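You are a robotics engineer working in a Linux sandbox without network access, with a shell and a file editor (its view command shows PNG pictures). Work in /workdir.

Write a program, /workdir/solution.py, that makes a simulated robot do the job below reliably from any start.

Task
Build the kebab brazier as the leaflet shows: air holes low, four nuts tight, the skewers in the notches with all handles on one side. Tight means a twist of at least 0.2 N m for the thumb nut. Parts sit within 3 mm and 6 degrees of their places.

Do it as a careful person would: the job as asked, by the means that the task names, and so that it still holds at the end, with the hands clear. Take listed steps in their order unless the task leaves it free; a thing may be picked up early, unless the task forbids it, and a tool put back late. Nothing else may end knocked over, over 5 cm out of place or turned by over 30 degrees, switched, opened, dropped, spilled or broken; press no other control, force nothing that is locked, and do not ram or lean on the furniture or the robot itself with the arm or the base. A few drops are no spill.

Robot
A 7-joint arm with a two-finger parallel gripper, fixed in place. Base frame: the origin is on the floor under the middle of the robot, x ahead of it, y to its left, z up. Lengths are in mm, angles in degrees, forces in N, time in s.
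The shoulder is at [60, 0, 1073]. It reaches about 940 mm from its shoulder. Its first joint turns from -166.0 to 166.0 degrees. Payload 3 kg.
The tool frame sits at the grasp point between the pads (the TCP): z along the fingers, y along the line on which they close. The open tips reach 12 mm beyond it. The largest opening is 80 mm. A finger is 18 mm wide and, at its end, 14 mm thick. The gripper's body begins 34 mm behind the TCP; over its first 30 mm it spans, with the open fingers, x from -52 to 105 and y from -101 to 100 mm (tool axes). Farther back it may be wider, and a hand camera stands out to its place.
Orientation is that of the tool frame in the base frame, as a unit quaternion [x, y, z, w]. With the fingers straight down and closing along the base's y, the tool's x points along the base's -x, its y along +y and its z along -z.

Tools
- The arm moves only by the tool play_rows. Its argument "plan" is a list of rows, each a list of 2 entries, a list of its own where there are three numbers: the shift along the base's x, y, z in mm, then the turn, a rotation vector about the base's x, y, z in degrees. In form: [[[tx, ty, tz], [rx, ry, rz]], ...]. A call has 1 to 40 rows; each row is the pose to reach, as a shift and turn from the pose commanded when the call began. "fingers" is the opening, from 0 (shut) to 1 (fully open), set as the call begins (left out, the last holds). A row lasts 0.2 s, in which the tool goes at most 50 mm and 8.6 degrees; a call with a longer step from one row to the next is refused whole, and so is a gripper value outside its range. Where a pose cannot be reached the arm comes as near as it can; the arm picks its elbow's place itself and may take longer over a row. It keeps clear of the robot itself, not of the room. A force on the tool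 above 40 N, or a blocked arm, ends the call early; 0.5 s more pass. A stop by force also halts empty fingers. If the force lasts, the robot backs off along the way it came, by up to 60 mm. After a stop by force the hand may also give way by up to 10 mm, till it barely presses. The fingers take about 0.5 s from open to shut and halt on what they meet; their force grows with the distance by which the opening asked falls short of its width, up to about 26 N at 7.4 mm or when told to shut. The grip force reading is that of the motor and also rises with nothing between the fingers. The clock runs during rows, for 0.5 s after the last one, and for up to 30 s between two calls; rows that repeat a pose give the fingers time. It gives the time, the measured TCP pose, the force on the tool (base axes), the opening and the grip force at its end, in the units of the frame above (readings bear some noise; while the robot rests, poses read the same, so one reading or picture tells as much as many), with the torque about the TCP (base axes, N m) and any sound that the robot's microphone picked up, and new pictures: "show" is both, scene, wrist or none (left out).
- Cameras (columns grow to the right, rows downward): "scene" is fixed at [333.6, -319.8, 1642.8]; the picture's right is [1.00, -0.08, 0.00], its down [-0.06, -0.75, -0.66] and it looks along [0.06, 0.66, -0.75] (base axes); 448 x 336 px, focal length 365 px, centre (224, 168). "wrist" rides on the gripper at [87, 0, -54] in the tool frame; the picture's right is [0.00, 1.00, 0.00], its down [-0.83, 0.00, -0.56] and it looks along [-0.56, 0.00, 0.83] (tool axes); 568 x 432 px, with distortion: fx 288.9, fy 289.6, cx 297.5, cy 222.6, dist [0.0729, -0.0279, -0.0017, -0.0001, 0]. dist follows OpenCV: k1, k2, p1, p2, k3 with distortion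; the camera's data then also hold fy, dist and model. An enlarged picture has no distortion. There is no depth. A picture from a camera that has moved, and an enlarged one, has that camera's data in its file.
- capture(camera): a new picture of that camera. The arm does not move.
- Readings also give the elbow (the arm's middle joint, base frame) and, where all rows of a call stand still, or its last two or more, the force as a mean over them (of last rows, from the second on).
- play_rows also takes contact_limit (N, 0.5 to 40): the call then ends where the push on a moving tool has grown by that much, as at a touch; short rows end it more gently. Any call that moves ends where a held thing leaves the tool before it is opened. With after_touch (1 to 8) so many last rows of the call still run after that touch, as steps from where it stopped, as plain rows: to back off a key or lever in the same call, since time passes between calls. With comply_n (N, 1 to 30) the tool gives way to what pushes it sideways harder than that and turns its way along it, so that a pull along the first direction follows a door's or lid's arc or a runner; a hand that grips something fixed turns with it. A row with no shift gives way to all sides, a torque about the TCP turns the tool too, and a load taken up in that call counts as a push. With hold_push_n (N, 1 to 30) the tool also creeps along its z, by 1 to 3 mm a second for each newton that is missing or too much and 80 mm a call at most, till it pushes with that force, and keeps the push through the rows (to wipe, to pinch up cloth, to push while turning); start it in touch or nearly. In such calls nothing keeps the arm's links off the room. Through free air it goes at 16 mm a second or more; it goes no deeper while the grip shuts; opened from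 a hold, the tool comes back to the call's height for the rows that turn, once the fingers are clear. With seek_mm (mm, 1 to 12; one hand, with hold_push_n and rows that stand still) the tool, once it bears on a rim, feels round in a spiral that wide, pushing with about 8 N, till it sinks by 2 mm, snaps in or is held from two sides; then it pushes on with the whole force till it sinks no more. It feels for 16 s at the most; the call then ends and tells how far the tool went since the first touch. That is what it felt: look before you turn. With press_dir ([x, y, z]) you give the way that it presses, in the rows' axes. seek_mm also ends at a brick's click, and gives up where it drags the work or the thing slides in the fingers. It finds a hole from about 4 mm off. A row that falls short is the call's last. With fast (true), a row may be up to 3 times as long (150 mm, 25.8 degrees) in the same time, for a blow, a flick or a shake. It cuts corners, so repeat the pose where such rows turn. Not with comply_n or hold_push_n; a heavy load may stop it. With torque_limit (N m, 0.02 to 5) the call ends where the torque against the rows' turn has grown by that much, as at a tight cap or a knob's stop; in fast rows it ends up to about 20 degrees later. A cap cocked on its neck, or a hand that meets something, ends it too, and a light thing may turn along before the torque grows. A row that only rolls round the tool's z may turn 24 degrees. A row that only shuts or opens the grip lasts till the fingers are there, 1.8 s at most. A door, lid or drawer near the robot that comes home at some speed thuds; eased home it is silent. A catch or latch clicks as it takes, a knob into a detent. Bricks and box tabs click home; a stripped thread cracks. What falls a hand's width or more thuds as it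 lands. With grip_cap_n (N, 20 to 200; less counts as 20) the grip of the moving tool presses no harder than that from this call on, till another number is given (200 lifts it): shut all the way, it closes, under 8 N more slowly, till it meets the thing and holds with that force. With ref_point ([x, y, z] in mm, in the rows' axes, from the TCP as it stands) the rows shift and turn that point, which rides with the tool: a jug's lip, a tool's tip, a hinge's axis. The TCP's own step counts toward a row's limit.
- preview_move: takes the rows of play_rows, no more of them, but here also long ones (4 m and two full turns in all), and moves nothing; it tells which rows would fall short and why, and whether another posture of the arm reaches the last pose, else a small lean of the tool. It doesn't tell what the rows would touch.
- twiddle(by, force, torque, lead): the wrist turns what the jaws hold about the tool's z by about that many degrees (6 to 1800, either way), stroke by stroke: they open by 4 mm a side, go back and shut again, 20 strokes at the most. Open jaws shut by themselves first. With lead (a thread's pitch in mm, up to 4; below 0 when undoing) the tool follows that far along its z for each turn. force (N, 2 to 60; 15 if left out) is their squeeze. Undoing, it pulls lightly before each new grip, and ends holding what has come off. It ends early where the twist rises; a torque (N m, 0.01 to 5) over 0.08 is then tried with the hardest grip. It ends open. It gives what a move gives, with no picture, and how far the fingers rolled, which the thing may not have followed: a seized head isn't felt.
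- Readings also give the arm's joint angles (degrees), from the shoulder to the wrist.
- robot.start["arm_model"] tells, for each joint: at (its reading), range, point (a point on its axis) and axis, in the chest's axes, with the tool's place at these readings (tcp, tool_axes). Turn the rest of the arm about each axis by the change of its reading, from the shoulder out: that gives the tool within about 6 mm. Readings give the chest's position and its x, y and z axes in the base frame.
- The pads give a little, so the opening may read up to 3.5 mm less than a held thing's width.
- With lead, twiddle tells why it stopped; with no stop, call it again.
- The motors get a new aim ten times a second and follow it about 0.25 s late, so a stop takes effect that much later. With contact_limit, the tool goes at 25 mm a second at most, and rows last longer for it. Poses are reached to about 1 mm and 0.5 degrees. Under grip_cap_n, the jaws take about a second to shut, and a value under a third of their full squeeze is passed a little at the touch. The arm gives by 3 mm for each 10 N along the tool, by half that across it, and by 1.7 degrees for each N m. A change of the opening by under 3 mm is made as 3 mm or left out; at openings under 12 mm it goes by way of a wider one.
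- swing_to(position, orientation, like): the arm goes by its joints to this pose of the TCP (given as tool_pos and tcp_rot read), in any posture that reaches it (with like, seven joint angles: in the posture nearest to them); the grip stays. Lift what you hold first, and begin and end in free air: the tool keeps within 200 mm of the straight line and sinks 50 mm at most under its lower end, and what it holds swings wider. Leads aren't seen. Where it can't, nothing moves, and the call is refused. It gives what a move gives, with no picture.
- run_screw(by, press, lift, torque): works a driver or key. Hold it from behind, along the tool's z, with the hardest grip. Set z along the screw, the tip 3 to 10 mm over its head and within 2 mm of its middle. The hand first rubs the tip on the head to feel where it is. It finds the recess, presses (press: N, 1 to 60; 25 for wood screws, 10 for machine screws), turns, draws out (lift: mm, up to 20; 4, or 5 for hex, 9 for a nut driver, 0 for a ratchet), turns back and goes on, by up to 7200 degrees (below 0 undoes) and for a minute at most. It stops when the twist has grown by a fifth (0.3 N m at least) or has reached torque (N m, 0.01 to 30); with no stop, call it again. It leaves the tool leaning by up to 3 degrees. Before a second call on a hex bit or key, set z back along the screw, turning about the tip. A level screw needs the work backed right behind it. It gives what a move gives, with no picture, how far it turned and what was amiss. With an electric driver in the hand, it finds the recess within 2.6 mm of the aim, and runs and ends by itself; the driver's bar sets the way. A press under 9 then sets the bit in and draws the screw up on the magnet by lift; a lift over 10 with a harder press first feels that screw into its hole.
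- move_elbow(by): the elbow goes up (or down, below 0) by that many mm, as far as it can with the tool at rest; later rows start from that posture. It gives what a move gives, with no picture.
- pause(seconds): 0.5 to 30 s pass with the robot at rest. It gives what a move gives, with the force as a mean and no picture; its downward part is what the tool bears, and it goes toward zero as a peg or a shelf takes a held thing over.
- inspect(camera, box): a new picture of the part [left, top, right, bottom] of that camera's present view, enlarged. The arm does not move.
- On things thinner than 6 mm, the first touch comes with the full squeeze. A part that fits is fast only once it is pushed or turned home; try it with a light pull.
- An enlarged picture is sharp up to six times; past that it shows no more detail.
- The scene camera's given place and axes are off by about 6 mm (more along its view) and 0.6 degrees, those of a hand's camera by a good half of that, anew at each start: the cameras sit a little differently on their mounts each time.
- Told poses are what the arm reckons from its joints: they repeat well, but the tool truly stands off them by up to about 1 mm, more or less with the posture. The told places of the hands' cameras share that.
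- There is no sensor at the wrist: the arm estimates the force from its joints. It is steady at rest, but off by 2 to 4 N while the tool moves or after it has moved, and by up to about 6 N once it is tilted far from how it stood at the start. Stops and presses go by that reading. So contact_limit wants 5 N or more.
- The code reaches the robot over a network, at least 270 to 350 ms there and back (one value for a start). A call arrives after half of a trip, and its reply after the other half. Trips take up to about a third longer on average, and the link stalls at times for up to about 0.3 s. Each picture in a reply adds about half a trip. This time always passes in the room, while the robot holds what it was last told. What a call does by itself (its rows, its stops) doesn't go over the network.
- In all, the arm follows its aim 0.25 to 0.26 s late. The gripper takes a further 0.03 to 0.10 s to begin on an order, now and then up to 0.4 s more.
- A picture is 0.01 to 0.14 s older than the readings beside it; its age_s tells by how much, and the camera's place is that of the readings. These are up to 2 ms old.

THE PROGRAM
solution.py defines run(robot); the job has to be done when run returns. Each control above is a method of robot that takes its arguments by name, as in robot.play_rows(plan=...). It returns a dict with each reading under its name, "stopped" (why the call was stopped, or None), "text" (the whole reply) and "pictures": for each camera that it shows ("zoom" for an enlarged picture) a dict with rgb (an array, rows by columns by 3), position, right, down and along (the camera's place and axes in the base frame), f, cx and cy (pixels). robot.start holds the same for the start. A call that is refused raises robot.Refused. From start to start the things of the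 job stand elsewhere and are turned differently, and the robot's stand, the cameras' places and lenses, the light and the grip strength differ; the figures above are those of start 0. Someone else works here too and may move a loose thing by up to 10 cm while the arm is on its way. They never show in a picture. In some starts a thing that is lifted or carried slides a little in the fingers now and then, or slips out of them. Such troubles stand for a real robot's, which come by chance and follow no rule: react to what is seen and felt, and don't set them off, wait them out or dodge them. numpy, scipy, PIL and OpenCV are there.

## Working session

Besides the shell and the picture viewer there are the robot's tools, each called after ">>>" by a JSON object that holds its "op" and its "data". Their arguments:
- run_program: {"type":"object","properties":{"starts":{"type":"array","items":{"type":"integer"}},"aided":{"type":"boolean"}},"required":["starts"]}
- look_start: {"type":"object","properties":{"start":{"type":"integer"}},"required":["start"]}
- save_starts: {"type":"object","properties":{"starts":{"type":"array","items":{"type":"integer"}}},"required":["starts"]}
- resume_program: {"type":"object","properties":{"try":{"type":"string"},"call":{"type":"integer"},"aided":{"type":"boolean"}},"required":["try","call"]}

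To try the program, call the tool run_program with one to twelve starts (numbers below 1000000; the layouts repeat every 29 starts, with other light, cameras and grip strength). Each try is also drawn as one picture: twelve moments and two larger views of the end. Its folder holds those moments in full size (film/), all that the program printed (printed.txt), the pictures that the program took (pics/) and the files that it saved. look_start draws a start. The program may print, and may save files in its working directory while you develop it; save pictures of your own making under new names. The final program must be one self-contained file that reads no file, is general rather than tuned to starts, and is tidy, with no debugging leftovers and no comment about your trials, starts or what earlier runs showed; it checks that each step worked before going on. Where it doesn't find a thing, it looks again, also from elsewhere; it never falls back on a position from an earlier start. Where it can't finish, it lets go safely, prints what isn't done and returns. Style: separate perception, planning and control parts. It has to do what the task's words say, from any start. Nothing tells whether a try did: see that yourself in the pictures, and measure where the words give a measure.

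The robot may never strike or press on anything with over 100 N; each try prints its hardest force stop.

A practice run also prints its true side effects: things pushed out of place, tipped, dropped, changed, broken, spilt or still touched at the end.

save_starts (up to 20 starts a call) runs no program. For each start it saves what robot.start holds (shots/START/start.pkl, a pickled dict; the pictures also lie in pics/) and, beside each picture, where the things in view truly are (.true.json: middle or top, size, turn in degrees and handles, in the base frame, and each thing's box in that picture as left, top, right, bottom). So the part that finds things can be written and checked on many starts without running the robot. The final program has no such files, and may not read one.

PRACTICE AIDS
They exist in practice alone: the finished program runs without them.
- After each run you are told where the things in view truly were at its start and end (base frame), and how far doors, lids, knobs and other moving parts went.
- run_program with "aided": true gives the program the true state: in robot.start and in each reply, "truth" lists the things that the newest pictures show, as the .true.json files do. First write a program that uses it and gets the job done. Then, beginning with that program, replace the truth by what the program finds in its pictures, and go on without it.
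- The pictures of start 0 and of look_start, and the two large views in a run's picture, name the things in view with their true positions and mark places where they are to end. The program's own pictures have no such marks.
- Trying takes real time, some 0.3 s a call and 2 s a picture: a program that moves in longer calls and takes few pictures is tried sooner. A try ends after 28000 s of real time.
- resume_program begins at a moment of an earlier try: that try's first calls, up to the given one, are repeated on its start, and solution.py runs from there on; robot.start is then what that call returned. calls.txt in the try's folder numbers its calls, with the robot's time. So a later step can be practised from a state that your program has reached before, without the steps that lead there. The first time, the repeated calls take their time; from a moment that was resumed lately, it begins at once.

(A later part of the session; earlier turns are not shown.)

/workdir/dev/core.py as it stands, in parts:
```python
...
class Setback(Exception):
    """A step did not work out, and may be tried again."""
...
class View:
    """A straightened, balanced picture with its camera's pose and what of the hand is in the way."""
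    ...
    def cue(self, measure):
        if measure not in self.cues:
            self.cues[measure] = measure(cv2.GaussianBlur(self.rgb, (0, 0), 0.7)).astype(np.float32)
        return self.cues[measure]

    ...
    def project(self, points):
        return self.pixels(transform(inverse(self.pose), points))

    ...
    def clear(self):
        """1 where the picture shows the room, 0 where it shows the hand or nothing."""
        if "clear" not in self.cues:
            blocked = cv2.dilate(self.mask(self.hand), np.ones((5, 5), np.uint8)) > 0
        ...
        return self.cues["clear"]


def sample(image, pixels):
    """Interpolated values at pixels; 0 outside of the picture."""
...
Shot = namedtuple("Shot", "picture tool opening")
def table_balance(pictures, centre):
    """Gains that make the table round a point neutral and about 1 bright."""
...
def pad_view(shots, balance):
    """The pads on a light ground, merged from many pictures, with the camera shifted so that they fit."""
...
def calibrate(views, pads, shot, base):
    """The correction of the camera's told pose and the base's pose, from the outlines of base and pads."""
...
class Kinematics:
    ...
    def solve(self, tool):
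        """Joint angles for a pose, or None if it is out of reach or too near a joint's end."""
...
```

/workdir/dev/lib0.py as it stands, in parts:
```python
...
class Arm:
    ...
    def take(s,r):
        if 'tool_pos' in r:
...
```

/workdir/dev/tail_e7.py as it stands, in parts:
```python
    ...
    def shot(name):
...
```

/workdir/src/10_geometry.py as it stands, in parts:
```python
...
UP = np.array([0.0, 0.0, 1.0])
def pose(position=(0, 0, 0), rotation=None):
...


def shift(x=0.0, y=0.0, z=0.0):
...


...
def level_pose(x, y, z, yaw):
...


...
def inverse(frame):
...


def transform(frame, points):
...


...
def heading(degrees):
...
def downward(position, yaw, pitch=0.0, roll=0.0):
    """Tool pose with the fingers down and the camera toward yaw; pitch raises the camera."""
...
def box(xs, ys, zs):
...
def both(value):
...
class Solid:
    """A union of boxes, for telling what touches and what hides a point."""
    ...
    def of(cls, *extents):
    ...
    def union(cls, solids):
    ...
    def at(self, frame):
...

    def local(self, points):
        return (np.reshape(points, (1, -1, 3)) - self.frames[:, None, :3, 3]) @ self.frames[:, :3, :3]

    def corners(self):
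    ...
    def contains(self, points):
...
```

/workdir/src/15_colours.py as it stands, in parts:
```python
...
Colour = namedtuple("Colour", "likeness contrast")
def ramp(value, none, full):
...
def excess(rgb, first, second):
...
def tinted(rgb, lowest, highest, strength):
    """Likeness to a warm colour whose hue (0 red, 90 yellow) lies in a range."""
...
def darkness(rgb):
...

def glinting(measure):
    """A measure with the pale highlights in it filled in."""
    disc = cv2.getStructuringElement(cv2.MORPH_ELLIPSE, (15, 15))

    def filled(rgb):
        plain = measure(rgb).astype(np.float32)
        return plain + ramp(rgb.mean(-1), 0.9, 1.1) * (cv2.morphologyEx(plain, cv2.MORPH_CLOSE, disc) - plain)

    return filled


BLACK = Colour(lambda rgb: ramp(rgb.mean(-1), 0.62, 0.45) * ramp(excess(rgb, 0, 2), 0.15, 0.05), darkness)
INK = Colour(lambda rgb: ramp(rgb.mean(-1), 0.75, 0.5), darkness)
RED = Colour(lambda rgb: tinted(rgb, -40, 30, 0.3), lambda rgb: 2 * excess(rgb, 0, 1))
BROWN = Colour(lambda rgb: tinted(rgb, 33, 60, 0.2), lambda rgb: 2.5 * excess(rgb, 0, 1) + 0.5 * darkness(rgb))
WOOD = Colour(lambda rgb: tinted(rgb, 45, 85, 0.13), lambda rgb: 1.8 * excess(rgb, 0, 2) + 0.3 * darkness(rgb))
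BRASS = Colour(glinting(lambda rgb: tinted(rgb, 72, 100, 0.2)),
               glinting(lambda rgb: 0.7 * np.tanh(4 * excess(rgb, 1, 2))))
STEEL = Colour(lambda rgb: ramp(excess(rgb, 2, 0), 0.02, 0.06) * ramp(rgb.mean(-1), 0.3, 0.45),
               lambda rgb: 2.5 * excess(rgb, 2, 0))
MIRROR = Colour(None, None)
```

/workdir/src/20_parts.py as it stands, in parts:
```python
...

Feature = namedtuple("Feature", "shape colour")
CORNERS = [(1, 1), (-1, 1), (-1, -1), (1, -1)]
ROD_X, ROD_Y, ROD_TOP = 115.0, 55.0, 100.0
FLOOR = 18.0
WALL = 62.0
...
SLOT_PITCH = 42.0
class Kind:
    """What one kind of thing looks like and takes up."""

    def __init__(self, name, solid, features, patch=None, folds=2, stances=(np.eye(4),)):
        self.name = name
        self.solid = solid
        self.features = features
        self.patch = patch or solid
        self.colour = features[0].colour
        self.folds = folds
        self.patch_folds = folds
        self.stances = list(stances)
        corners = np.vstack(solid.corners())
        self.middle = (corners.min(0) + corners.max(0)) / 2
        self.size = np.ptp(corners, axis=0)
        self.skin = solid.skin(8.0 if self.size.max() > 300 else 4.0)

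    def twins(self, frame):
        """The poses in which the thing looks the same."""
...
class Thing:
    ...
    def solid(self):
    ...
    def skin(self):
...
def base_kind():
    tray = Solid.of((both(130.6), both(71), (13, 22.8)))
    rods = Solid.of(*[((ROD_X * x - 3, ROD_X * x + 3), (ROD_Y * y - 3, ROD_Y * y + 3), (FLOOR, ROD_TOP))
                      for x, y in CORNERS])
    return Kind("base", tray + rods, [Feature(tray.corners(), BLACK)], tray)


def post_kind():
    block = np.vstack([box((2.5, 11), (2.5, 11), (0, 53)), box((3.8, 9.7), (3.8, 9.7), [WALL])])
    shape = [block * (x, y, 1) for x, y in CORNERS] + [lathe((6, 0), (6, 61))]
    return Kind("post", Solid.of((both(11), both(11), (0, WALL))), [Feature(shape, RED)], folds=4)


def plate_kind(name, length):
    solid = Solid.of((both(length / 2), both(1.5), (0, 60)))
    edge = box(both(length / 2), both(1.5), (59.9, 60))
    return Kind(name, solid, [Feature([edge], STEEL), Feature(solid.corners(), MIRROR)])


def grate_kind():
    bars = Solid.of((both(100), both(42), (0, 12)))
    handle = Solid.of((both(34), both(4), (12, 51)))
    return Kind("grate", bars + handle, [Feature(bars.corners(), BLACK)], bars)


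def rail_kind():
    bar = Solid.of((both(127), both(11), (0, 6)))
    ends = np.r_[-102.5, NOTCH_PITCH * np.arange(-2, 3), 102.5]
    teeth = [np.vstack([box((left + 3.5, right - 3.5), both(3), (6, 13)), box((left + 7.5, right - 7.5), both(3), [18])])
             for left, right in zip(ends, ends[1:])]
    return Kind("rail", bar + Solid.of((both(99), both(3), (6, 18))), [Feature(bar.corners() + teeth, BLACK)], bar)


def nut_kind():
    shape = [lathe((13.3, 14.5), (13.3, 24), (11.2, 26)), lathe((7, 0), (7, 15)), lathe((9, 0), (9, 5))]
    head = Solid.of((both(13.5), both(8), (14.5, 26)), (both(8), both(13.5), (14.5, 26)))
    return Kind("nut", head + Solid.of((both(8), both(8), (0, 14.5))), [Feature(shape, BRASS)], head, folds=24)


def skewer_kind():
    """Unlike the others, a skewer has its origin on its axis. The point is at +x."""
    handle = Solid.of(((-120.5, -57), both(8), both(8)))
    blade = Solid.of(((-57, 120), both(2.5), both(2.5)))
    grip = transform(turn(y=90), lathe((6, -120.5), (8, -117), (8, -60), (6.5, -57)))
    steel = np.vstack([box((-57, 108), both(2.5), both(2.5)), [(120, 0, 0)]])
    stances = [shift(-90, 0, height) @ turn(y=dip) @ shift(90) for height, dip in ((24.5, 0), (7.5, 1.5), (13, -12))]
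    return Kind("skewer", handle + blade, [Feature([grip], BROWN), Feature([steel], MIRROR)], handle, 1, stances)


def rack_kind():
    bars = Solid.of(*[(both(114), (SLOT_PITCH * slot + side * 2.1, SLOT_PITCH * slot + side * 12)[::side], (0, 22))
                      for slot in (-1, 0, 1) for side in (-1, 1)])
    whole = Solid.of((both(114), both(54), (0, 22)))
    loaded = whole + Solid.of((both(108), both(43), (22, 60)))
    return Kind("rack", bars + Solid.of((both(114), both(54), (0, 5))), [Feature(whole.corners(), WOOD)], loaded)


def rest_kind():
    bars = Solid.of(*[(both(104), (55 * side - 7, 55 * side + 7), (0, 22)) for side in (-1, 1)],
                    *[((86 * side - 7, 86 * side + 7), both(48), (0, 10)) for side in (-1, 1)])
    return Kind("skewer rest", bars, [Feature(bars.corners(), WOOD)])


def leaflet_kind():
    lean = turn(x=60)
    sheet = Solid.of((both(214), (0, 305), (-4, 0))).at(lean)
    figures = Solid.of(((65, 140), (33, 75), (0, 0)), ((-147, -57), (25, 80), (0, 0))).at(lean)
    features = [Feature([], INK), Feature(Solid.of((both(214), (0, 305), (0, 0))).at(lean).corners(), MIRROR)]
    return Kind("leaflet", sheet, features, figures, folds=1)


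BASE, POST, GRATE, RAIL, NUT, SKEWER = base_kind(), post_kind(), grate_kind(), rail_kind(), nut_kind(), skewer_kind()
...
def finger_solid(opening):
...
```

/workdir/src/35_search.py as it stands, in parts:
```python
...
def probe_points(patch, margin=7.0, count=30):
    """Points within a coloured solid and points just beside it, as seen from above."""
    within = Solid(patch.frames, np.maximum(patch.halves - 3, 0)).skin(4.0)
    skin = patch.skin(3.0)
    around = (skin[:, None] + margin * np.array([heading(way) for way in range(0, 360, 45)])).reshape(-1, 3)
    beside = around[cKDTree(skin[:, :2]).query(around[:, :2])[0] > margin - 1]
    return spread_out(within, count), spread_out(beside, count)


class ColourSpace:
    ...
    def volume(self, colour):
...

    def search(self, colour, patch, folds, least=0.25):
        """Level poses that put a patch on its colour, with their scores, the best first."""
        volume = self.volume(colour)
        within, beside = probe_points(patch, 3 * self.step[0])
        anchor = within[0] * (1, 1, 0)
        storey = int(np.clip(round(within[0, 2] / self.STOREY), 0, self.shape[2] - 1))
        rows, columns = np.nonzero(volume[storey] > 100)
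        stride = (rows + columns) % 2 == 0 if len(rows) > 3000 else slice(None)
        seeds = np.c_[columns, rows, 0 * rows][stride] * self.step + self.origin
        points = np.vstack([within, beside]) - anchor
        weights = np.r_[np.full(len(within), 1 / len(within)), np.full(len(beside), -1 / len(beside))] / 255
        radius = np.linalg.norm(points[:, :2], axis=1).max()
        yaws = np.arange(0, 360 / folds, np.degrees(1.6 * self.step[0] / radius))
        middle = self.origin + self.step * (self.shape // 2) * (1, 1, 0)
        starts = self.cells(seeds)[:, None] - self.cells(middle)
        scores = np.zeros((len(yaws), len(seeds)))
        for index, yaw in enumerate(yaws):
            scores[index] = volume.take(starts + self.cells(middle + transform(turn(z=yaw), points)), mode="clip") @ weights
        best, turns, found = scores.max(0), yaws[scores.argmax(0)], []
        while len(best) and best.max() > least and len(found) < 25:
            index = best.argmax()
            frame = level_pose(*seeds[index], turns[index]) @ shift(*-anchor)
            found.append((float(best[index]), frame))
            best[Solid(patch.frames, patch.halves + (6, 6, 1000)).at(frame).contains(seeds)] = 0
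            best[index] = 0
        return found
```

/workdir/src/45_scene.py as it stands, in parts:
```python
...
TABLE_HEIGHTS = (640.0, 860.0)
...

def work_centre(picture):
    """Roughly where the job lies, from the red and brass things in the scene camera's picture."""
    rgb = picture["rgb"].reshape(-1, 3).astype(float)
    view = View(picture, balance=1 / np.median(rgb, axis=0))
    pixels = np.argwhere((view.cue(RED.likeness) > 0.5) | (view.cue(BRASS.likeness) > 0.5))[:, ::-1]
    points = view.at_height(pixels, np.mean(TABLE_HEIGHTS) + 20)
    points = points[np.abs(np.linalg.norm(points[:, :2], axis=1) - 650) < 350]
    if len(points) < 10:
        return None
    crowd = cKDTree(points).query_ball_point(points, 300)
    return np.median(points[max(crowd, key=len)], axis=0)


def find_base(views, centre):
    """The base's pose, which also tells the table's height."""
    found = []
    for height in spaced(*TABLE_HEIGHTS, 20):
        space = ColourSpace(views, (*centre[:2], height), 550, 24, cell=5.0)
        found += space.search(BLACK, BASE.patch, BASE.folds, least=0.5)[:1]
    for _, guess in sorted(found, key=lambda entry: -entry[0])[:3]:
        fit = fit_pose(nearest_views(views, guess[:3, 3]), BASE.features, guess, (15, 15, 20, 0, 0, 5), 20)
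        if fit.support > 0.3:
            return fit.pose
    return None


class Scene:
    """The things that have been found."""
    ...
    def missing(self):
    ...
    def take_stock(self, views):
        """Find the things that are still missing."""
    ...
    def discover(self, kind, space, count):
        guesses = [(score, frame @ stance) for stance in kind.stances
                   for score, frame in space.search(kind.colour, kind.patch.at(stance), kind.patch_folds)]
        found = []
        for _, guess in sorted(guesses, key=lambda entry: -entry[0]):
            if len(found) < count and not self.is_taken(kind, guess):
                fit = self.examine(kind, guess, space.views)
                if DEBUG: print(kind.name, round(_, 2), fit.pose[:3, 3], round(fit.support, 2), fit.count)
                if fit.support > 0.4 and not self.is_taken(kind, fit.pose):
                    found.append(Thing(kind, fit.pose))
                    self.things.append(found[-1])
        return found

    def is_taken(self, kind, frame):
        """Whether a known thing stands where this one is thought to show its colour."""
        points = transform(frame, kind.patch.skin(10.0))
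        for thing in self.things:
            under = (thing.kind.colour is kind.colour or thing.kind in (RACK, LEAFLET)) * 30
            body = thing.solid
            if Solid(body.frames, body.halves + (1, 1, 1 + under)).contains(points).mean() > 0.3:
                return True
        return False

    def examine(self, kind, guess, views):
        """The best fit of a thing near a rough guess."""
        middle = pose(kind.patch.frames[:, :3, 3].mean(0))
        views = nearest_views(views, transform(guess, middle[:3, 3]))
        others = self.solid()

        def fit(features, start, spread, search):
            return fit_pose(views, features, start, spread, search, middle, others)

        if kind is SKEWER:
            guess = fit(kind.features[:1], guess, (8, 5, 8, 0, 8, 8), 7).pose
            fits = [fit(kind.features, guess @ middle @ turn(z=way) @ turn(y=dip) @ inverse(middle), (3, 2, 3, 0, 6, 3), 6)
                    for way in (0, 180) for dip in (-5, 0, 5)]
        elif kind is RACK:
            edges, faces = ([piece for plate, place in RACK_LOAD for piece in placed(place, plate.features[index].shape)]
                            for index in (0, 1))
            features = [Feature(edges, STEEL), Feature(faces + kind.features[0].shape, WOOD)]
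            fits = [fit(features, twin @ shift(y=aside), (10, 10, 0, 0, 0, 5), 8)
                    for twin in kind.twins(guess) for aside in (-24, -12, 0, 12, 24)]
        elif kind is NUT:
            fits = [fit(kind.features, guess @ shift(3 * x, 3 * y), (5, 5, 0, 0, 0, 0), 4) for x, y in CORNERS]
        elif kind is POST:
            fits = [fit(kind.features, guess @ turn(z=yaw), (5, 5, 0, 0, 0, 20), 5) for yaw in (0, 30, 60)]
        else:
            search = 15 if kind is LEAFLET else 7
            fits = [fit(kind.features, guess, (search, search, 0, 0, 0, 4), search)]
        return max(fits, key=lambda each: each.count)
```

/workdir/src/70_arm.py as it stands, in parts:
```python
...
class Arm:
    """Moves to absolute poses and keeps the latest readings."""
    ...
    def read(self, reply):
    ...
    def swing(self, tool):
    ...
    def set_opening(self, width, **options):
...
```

View /workdir/tmp/a.png

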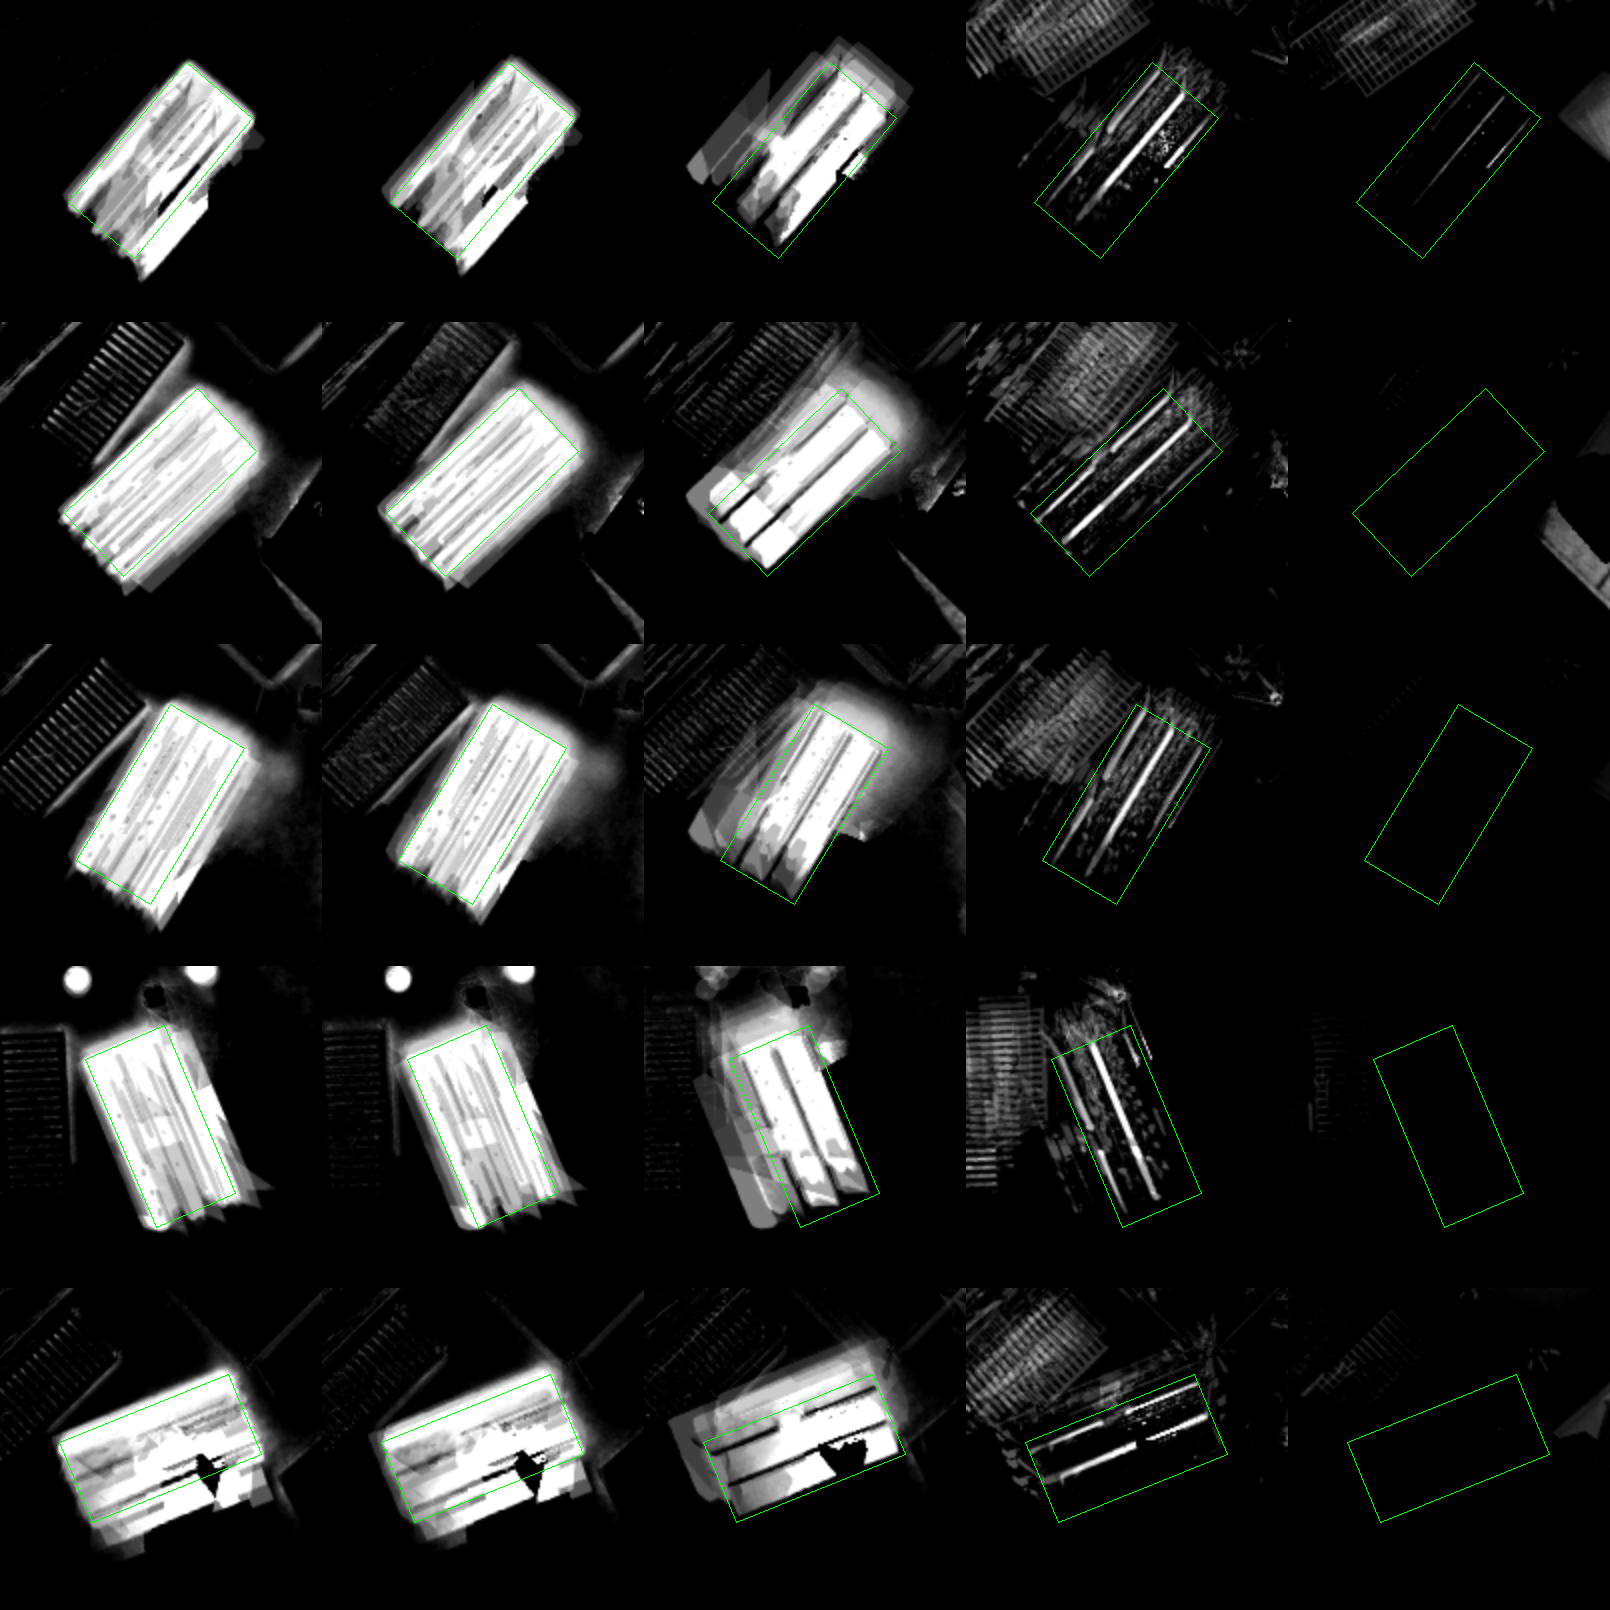

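```bash
cd /workdir && python3 - <<'E'
s=open('src/15_colours.py').read()
s=s.replace("tinted(rgb, 45, 85, 0.13)","tinted(rgb, 50, 82, 0.22)")
s=s.replace('''MIRROR = Colour(None, None)''','''GLEAM = Colour(gleam, STEEL.contrast)
MIRROR = Colour(None, None)''')
s=s.replace('''def glinting(measure):''','''def gleam(rgb):
    """Likeness to a thin line that is colder and lighter than both its sides."""
    return ramp(cv2.morphologyEx(excess(rgb, 2, 0) - 0.3 * darkness(rgb), cv2.MORPH_TOPHAT, np.ones((9, 9))), 0.03, 0.15)


def glinting(measure):''')
open('src/15_colours.py','w').write(s)

s=open('src/20_parts.py').read()
s=s.replace('''Feature = namedtuple("Feature", "shape colour")
''','''Feature = namedtuple("Feature", "shape colour")
Patch = namedtuple("Patch", "solid colour")
''')
s=s.replace('''    def __init__(self, name, solid, features, patch=None, folds=2, stances=(np.eye(4),)):''','''    def __init__(self, name, solid, features, patches, folds=2, stances=(np.eye(4),)):''')
s=s.replace('''        self.patch = patch or solid
        self.colour = features[0].colour
''','''        self.patches = patches
''').replace("        self.patch_folds = folds\n","")
s=s.replace("[Feature(tray.corners(), BLACK)], tray)","[Feature(tray.corners(), BLACK)], [Patch(tray, BLACK)])")
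s=s.replace('''    return Kind("post", Solid.of((both(11), both(11), (0, WALL))), [Feature(shape, RED)], folds=4)''','''    solid = Solid.of((both(11), both(11), (0, WALL)))
    return Kind("post", solid, [Feature(shape, RED)], [Patch(solid, RED)], folds=4)''')
s=s.replace("Feature(solid.corners(), MIRROR)])","Feature(solid.corners(), MIRROR)], [Patch(solid, STEEL)])")
s=s.replace("[Feature(bars.corners(), BLACK)], bars)","[Feature(bars.corners(), BLACK)], [Patch(bars, BLACK)])")
s=s.replace("[Feature(bar.corners() + teeth, BLACK)], bar)","[Feature(bar.corners() + teeth, BLACK)],\n                [Patch(bar, BLACK)])")
s=s.replace("[Feature(shape, BRASS)], head, folds=24)","[Feature(shape, BRASS)],\n                [Patch(head, BRASS)], folds=24)")
s=s.replace("Feature([steel], MIRROR)], handle, 1, stances)","Feature([steel], MIRROR)],\n                [Patch(handle, BROWN)], 1, stances)")
s=s.replace('''    loaded = whole + Solid.of((both(108), both(43), (22, 60)))
    return Kind("rack", bars + Solid.of((both(114), both(54), (0, 5))), [Feature(whole.corners(), WOOD)], loaded)''',
'''    middle_plate = Solid.of((both(108), both(1.5), (64, 65)))
    return Kind("rack", bars + Solid.of((both(114), both(54), (0, 5))), [Feature(whole.corners(), WOOD)],
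                [Patch(whole, WOOD), Patch(middle_plate, GLEAM)])''')
s=s.replace("[Feature(bars.corners(), WOOD)])","[Feature(bars.corners(), WOOD)], [Patch(bars, WOOD)])")
s=s.replace('''    features = [Feature([], INK), Feature(Solid.of((both(214), (0, 305), (0, 0))).at(lean).corners(), MIRROR)]
    return Kind("leaflet", sheet, features, figures, folds=1)''','''    face = transform(lean, box(both(214), (0, 305), [0]))
    return Kind("leaflet", sheet, [Feature([face], MIRROR)], [Patch(figures, INK)], folds=1)''')
open('src/20_parts.py','w').write(s)

s=open('src/35_search.py').read()
s=s[:s.index("    def search(self")]+'''    def search(self, patches, stance, folds, least=0.25):
        """Poses of a stance that put the patches on their colours, with their scores, the best first."""
        solids = [patch.solid.at(stance) for patch in patches]
        probes = [probe_points(solid, 3 * self.step[0]) for solid in solids]
        anchor = probes[0][0][0]
        storey = int(np.clip(round(anchor[2] / self.STOREY), 0, self.shape[2] - 1))
        rows, columns = np.nonzero(self.volume(patches[0].colour)[storey] > 100)
        chosen = (rows + columns) % 2 == 0 if len(rows) > 3000 else slice(None)
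        seeds = np.c_[columns, rows, 0 * rows][chosen] * self.step + self.origin
        to_anchor = shift(-anchor[0], -anchor[1])
        radius = np.linalg.norm((probes[0][1] - anchor)[:, :2], axis=1).max()
        yaws = np.arange(0, 360 / folds, np.degrees(1.6 * self.step[0] / radius))
        middle = self.origin + self.step * (self.shape // 2) * (1, 1, 0)
        starts = self.cells(seeds)[:, None] - self.cells(middle)
        scores = np.zeros((len(yaws), len(seeds)))
        for (index, yaw), (patch, sides) in product(enumerate(yaws), zip(patches, probes)):
            for sign, points in zip((1, -1), sides):
                cells = starts + self.cells(transform(level_pose(*middle, yaw) @ to_anchor, points))
                scores[index] += sign * self.volume(patch.colour).take(cells, mode="clip").mean(1)
        best, turns, found = scores.max(0) / 255 / len(patches), yaws[scores.argmax(0)], []
        while len(best) and best.max() > least and len(found) < 25:
            index = best.argmax()
            frame = level_pose(*seeds[index], turns[index]) @ to_anchor
            found.append((float(best[index]), frame @ stance))
            best[solids[0].at(frame).grown(6).contains(seeds + UP * anchor[2])] = 0
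            best[index] = 0
        return found
'''
s=s.replace("within = Solid(patch.frames, np.maximum(patch.halves - 3, 0)).skin(4.0)","within = patch.grown(-3).skin(4.0)")
open('src/35_search.py','w').write(s)

s=open('src/10_geometry.py').read()
s=s.replace('''    def local(self, points):''','''    def grown(self, margin):
        return Solid(self.frames, np.maximum(self.halves + margin, 0))

    def local(self, points):''')
open('src/10_geometry.py','w').write(s)

s=open('src/45_scene.py').read()
s=s.replace("space.search(BLACK, BASE.patch, BASE.folds, least=0.5)","space.search(BASE.patches, np.eye(4), BASE.folds, least=0.5)")
s=s.replace('''        guesses = [(score, frame @ stance) for stance in kind.stances
                   for score, frame in space.search(kind.colour, kind.patch.at(stance), kind.patch_folds)]''','''        guesses = [guess for stance in kind.stances for guess in space.search(kind.patches, stance, kind.folds)]''')
a=s.index("        points = transform(frame, kind.patch.skin(10.0))"); b=s.index("    def examine")
s=s[:a]+'''        patch = kind.patches[0]
        points = transform(frame, patch.solid.skin(10.0))
        alike = [thing for thing in self.things if thing.kind.patches[0].colour is patch.colour]
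        taken = self.solid().grown(1) + Solid.union(thing.solid.grown((2, 2, 30)) for thing in alike)
        return taken.contains(points).mean() > 0.3

'''+s[b:]
s=s.replace("middle = pose(kind.patch.frames[:, :3, 3].mean(0))","middle = pose(kind.patches[0].solid.frames[:, :3, 3].mean(0))")
s=s.replace('''            fits = [fit(features, twin @ shift(y=aside), (10, 10, 0, 0, 0, 5), 8)
                    for twin in kind.twins(guess) for aside in (-24, -12, 0, 12, 24)]
''','''            rough = max((fit(features, guess @ shift(along), (10, 3, 0, 0, 0, 2), 6) for along in (-16, -8, 0, 8, 16)),
                        key=lambda each: each.count).pose
            gap = box((-8, 0, 8), [-SLOT_PITCH], [65])
            guess = min(kind.twins(rough), key=lambda twin: likeness(views, GLEAM, transform(twin, gap)))
            fits = [fit(features, guess, (3, 3, 0, 0, 0, 1), 3)]
''')
s=s.replace('''def work_centre(''','''def likeness(views, colour, points):
    """How much some points look like a colour, as a mean over the pictures that show them."""
    shown, alike = np.sum([(sample(view.clear(), view.project(points)).sum(),
                            sample(view.cue(colour.likeness) * view.clear(), view.project(points)).sum())
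                           for view in views], axis=0)
    return alike / max(shown, 1e-6)


def work_centre(''')
open('src/45_scene.py','w').write(s)

s=open('src/70_arm.py').read()
s+='''

class Eye:
    """The camera on the hand."""

    def __init__(self, robot, arm):
        self.robot = robot
        self.arm = arm
        self.mount = transform(inverse(arm.pose), robot.start["pictures"]["wrist"]["position"])
        self.correction = np.eye(4)
        self.balance = np.ones(3)

    def shoot(self, part=None):
        """A picture, or an enlarged part of it, placed by the tool's own reading."""
        if part is None:
            picture = self.robot.capture(camera="wrist")["pictures"]["wrist"]
        else:
            picture = self.robot.inspect(camera="wrist", box=part)["pictures"]["zoom"]
        return Shot(dict(picture, position=transform(self.arm.pose, self.mount)), self.arm.pose, self.arm.opening)

    def view(self, shot):
        return View(shot.picture, self.correction, self.balance, finger_solid(shot.opening).at(shot.tool))

    def look(self, part=None):
        return self.view(self.shoot(part))
'''
open('src/70_arm.py','w').write(s)
E
cat > src/75_survey.py <<'E'
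# ----------------------------------------------------------------------------
# Control: the first look over the table
# ----------------------------------------------------------------------------

Station = namedtuple("Station", "aside radius yaw pitch")
FIRST_STATIONS = [[Station(aside, 600, 180, 17) for aside in group]
                  for group in ((20, 0, -20), (-45, 45), (70, -70), (-95, 95))]
MAIN_STATIONS = [Station(-46, 610, 180, 17), Station(-20, 480, 180, 25), Station(20, 480, 180, 25),
                 Station(44, 600, 180, 17), Station(24, 720, 335, 22), Station(-24, 720, 335, 22)]
SPARE_STATIONS = [Station(-55, 720, 300, 22), Station(-55, 460, 180, 25), Station(0, 440, 180, 28),
                  Station(55, 460, 180, 25), Station(50, 720, 300, 22), Station(0, 720, 335, 22)]


class Surveyor:
    """Looks the table over, calibrates the hand's camera and builds the scene."""

    HEIGHT = 330.0

    def __init__(self, robot, arm, eye):
        self.robot = robot
        self.arm = arm
        self.eye = eye
        self.kinematics = arm.kinematics

    def visit(self, tools):
        shots = []
        for tool in tools:
            if self.kinematics.solve(tool) is not None:
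                self.arm.swing(tool)
                shots.append(self.eye.shoot())
        return shots

    def station_poses(self, stations, centre, height):
        middle = self.kinematics.azimuth(centre)
        foot = np.r_[self.kinematics.shoulder[:2], height]
        return [downward(foot + radius * heading(middle + aside), middle + aside + yaw, pitch)
                for aside, radius, yaw, pitch in stations]

    def seek_base(self):
        centre = work_centre(self.robot.start["pictures"]["scene"])
        if centre is None:
            centre = np.r_[self.arm.pose[:2, 3], np.mean(TABLE_HEIGHTS)]
        shots = []
        for stations in FIRST_STATIONS:
            shots += self.visit(self.station_poses(stations, centre, self.kinematics.shoulder[2]))
            self.eye.balance = table_balance([shot.picture for shot in shots], centre)
            pads = pad_view(shots, self.eye.balance)
            self.eye.correction = inverse(pads.told) @ pads.pose
            base = find_base([self.eye.view(shot) for shot in shots], centre)
            if base is not None:
                return shots, base
        raise Setback("the base is nowhere to be seen")

    def survey(self):
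        if self.arm.opening < Arm.FULL_OPENING - 2:
            self.arm.set_opening(Arm.FULL_OPENING)
        shots, base = self.seek_base()
        centre = base[:3, 3]
        azimuth = self.kinematics.azimuth(centre)
        shots += self.visit(self.station_poses(MAIN_STATIONS, centre, centre[2] + self.HEIGHT))
        shots += self.visit([downward(centre + (0, 0, 255) + 20 * heading(azimuth + yaw), azimuth + yaw, 14)
                             for yaw in (345, 270, 180, 95)])
        self.eye.balance = table_balance([shot.picture for shot in shots], centre)
        views = [self.eye.view(shot) for shot in shots]
        self.eye.correction, base = calibrate(views, pad_view(shots, self.eye.balance), shots[0], base)
        scene = Scene(max(BASE.twins(base), key=lambda twin: twin[:3, 1] @ heading(azimuth)))
        scene.take_stock(views)
        if scene.missing():
            shots = self.visit(self.station_poses(SPARE_STATIONS, centre, centre[2] + self.HEIGHT))
            scene.take_stock(views + [self.eye.view(shot) for shot in shots])
        return scene
E
cat > dev/tail_s.py <<'E'
import pickle
def run(robot):
    arm=Arm(robot); eye=Eye(robot,arm); S=[]; f=eye.shoot
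    def shoot(part=None):
        S.append(f(part)); return S[-1]
    eye.shoot=shoot
    try:
        sc=Surveyor(robot,arm,eye).survey(); print('missing',[k.name for k in sc.missing()],len(S))
    finally:
        pickle.dump(dict(shots=[tuple(s) for s in S],start=dict(robot.start)),open('survey.pkl','wb'))
E
python3 dev/build.py dev/tail_s.py; python3 tmp/d2.py 0 2 5 14 15 | grep -v '^[0-9]' | cut -c1-200
```

```text
built 1132 lines
  missing [] t 1 0 6
   {'grate': '2.8/0.2', 'rail': '1.2/-0.3 0.6/-0.4', 'long plate': '24.7/0.6 24.4/0.6', 'short plate': '25.0/0.6 24.5/0.6', 'post': '1.0/-0.3 1.1/0.3 0.9/-0.3 1.6/-4.2', 'skewer': '2.1/0.6 2.3/0.6 2.1
  missing [] t 1 0 7
   {'grate': '2.4/-0.1', 'rail': '1.5/0.4 1.9/0.1', 'long plate': '1.9/-0.7 1.1/-0.7', 'short plate': '1.5/-0.7 1.7/-0.7', 'post': '0.9/0.1 0.9/-0.1 0.7/-0.2 1.8/-6.8', 'skewer': '10.6/0.6 3.8/0.4 3.5
  missing ['leaflet'] t 1 0 6
   {'grate': '2.5/-0.5', 'rail': '1.3/0.4 1.7/-0.3', 'long plate': '0.3/0.1 0.7/0.1', 'short plate': '0.3/0.1 0.6/0.1', 'post': '1.4/-0.3 1.3/-1.8 0.8/-2.6 1.3/-0.9', 'skewer': '9.4/-0.6 0.8/0.1 1.4/-
  missing [] t 1 0 6
   {'grate': '1.3/0.3', 'rail': '1.2/0.1 0.8/-0.1', 'long plate': '1.0/0.8 1.1/0.8', 'short plate': '1.5/0.8 1.3/0.8', 'post': '1.1/0.5 0.8/0.1 1.5/-0.5 0.6/1.1', 'skewer': '2.8/2.2 1.5/0.1 0.3/-0.4 1
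  missing [] t 1 0 6
   {'grate': '1.8/-0.5', 'rail': '1.2/-0.4 1.2/-0.0', 'long plate': '1.6/-0.0 42.7/-0.0', 'short plate': '83.6/-0.0 83.4/-0.0', 'post': '1.1/-0.9 1.0/0.3 1.4/-0.3 1.2/-1.6', 'skewer': '3.4/-0.5 2.0/0.
```

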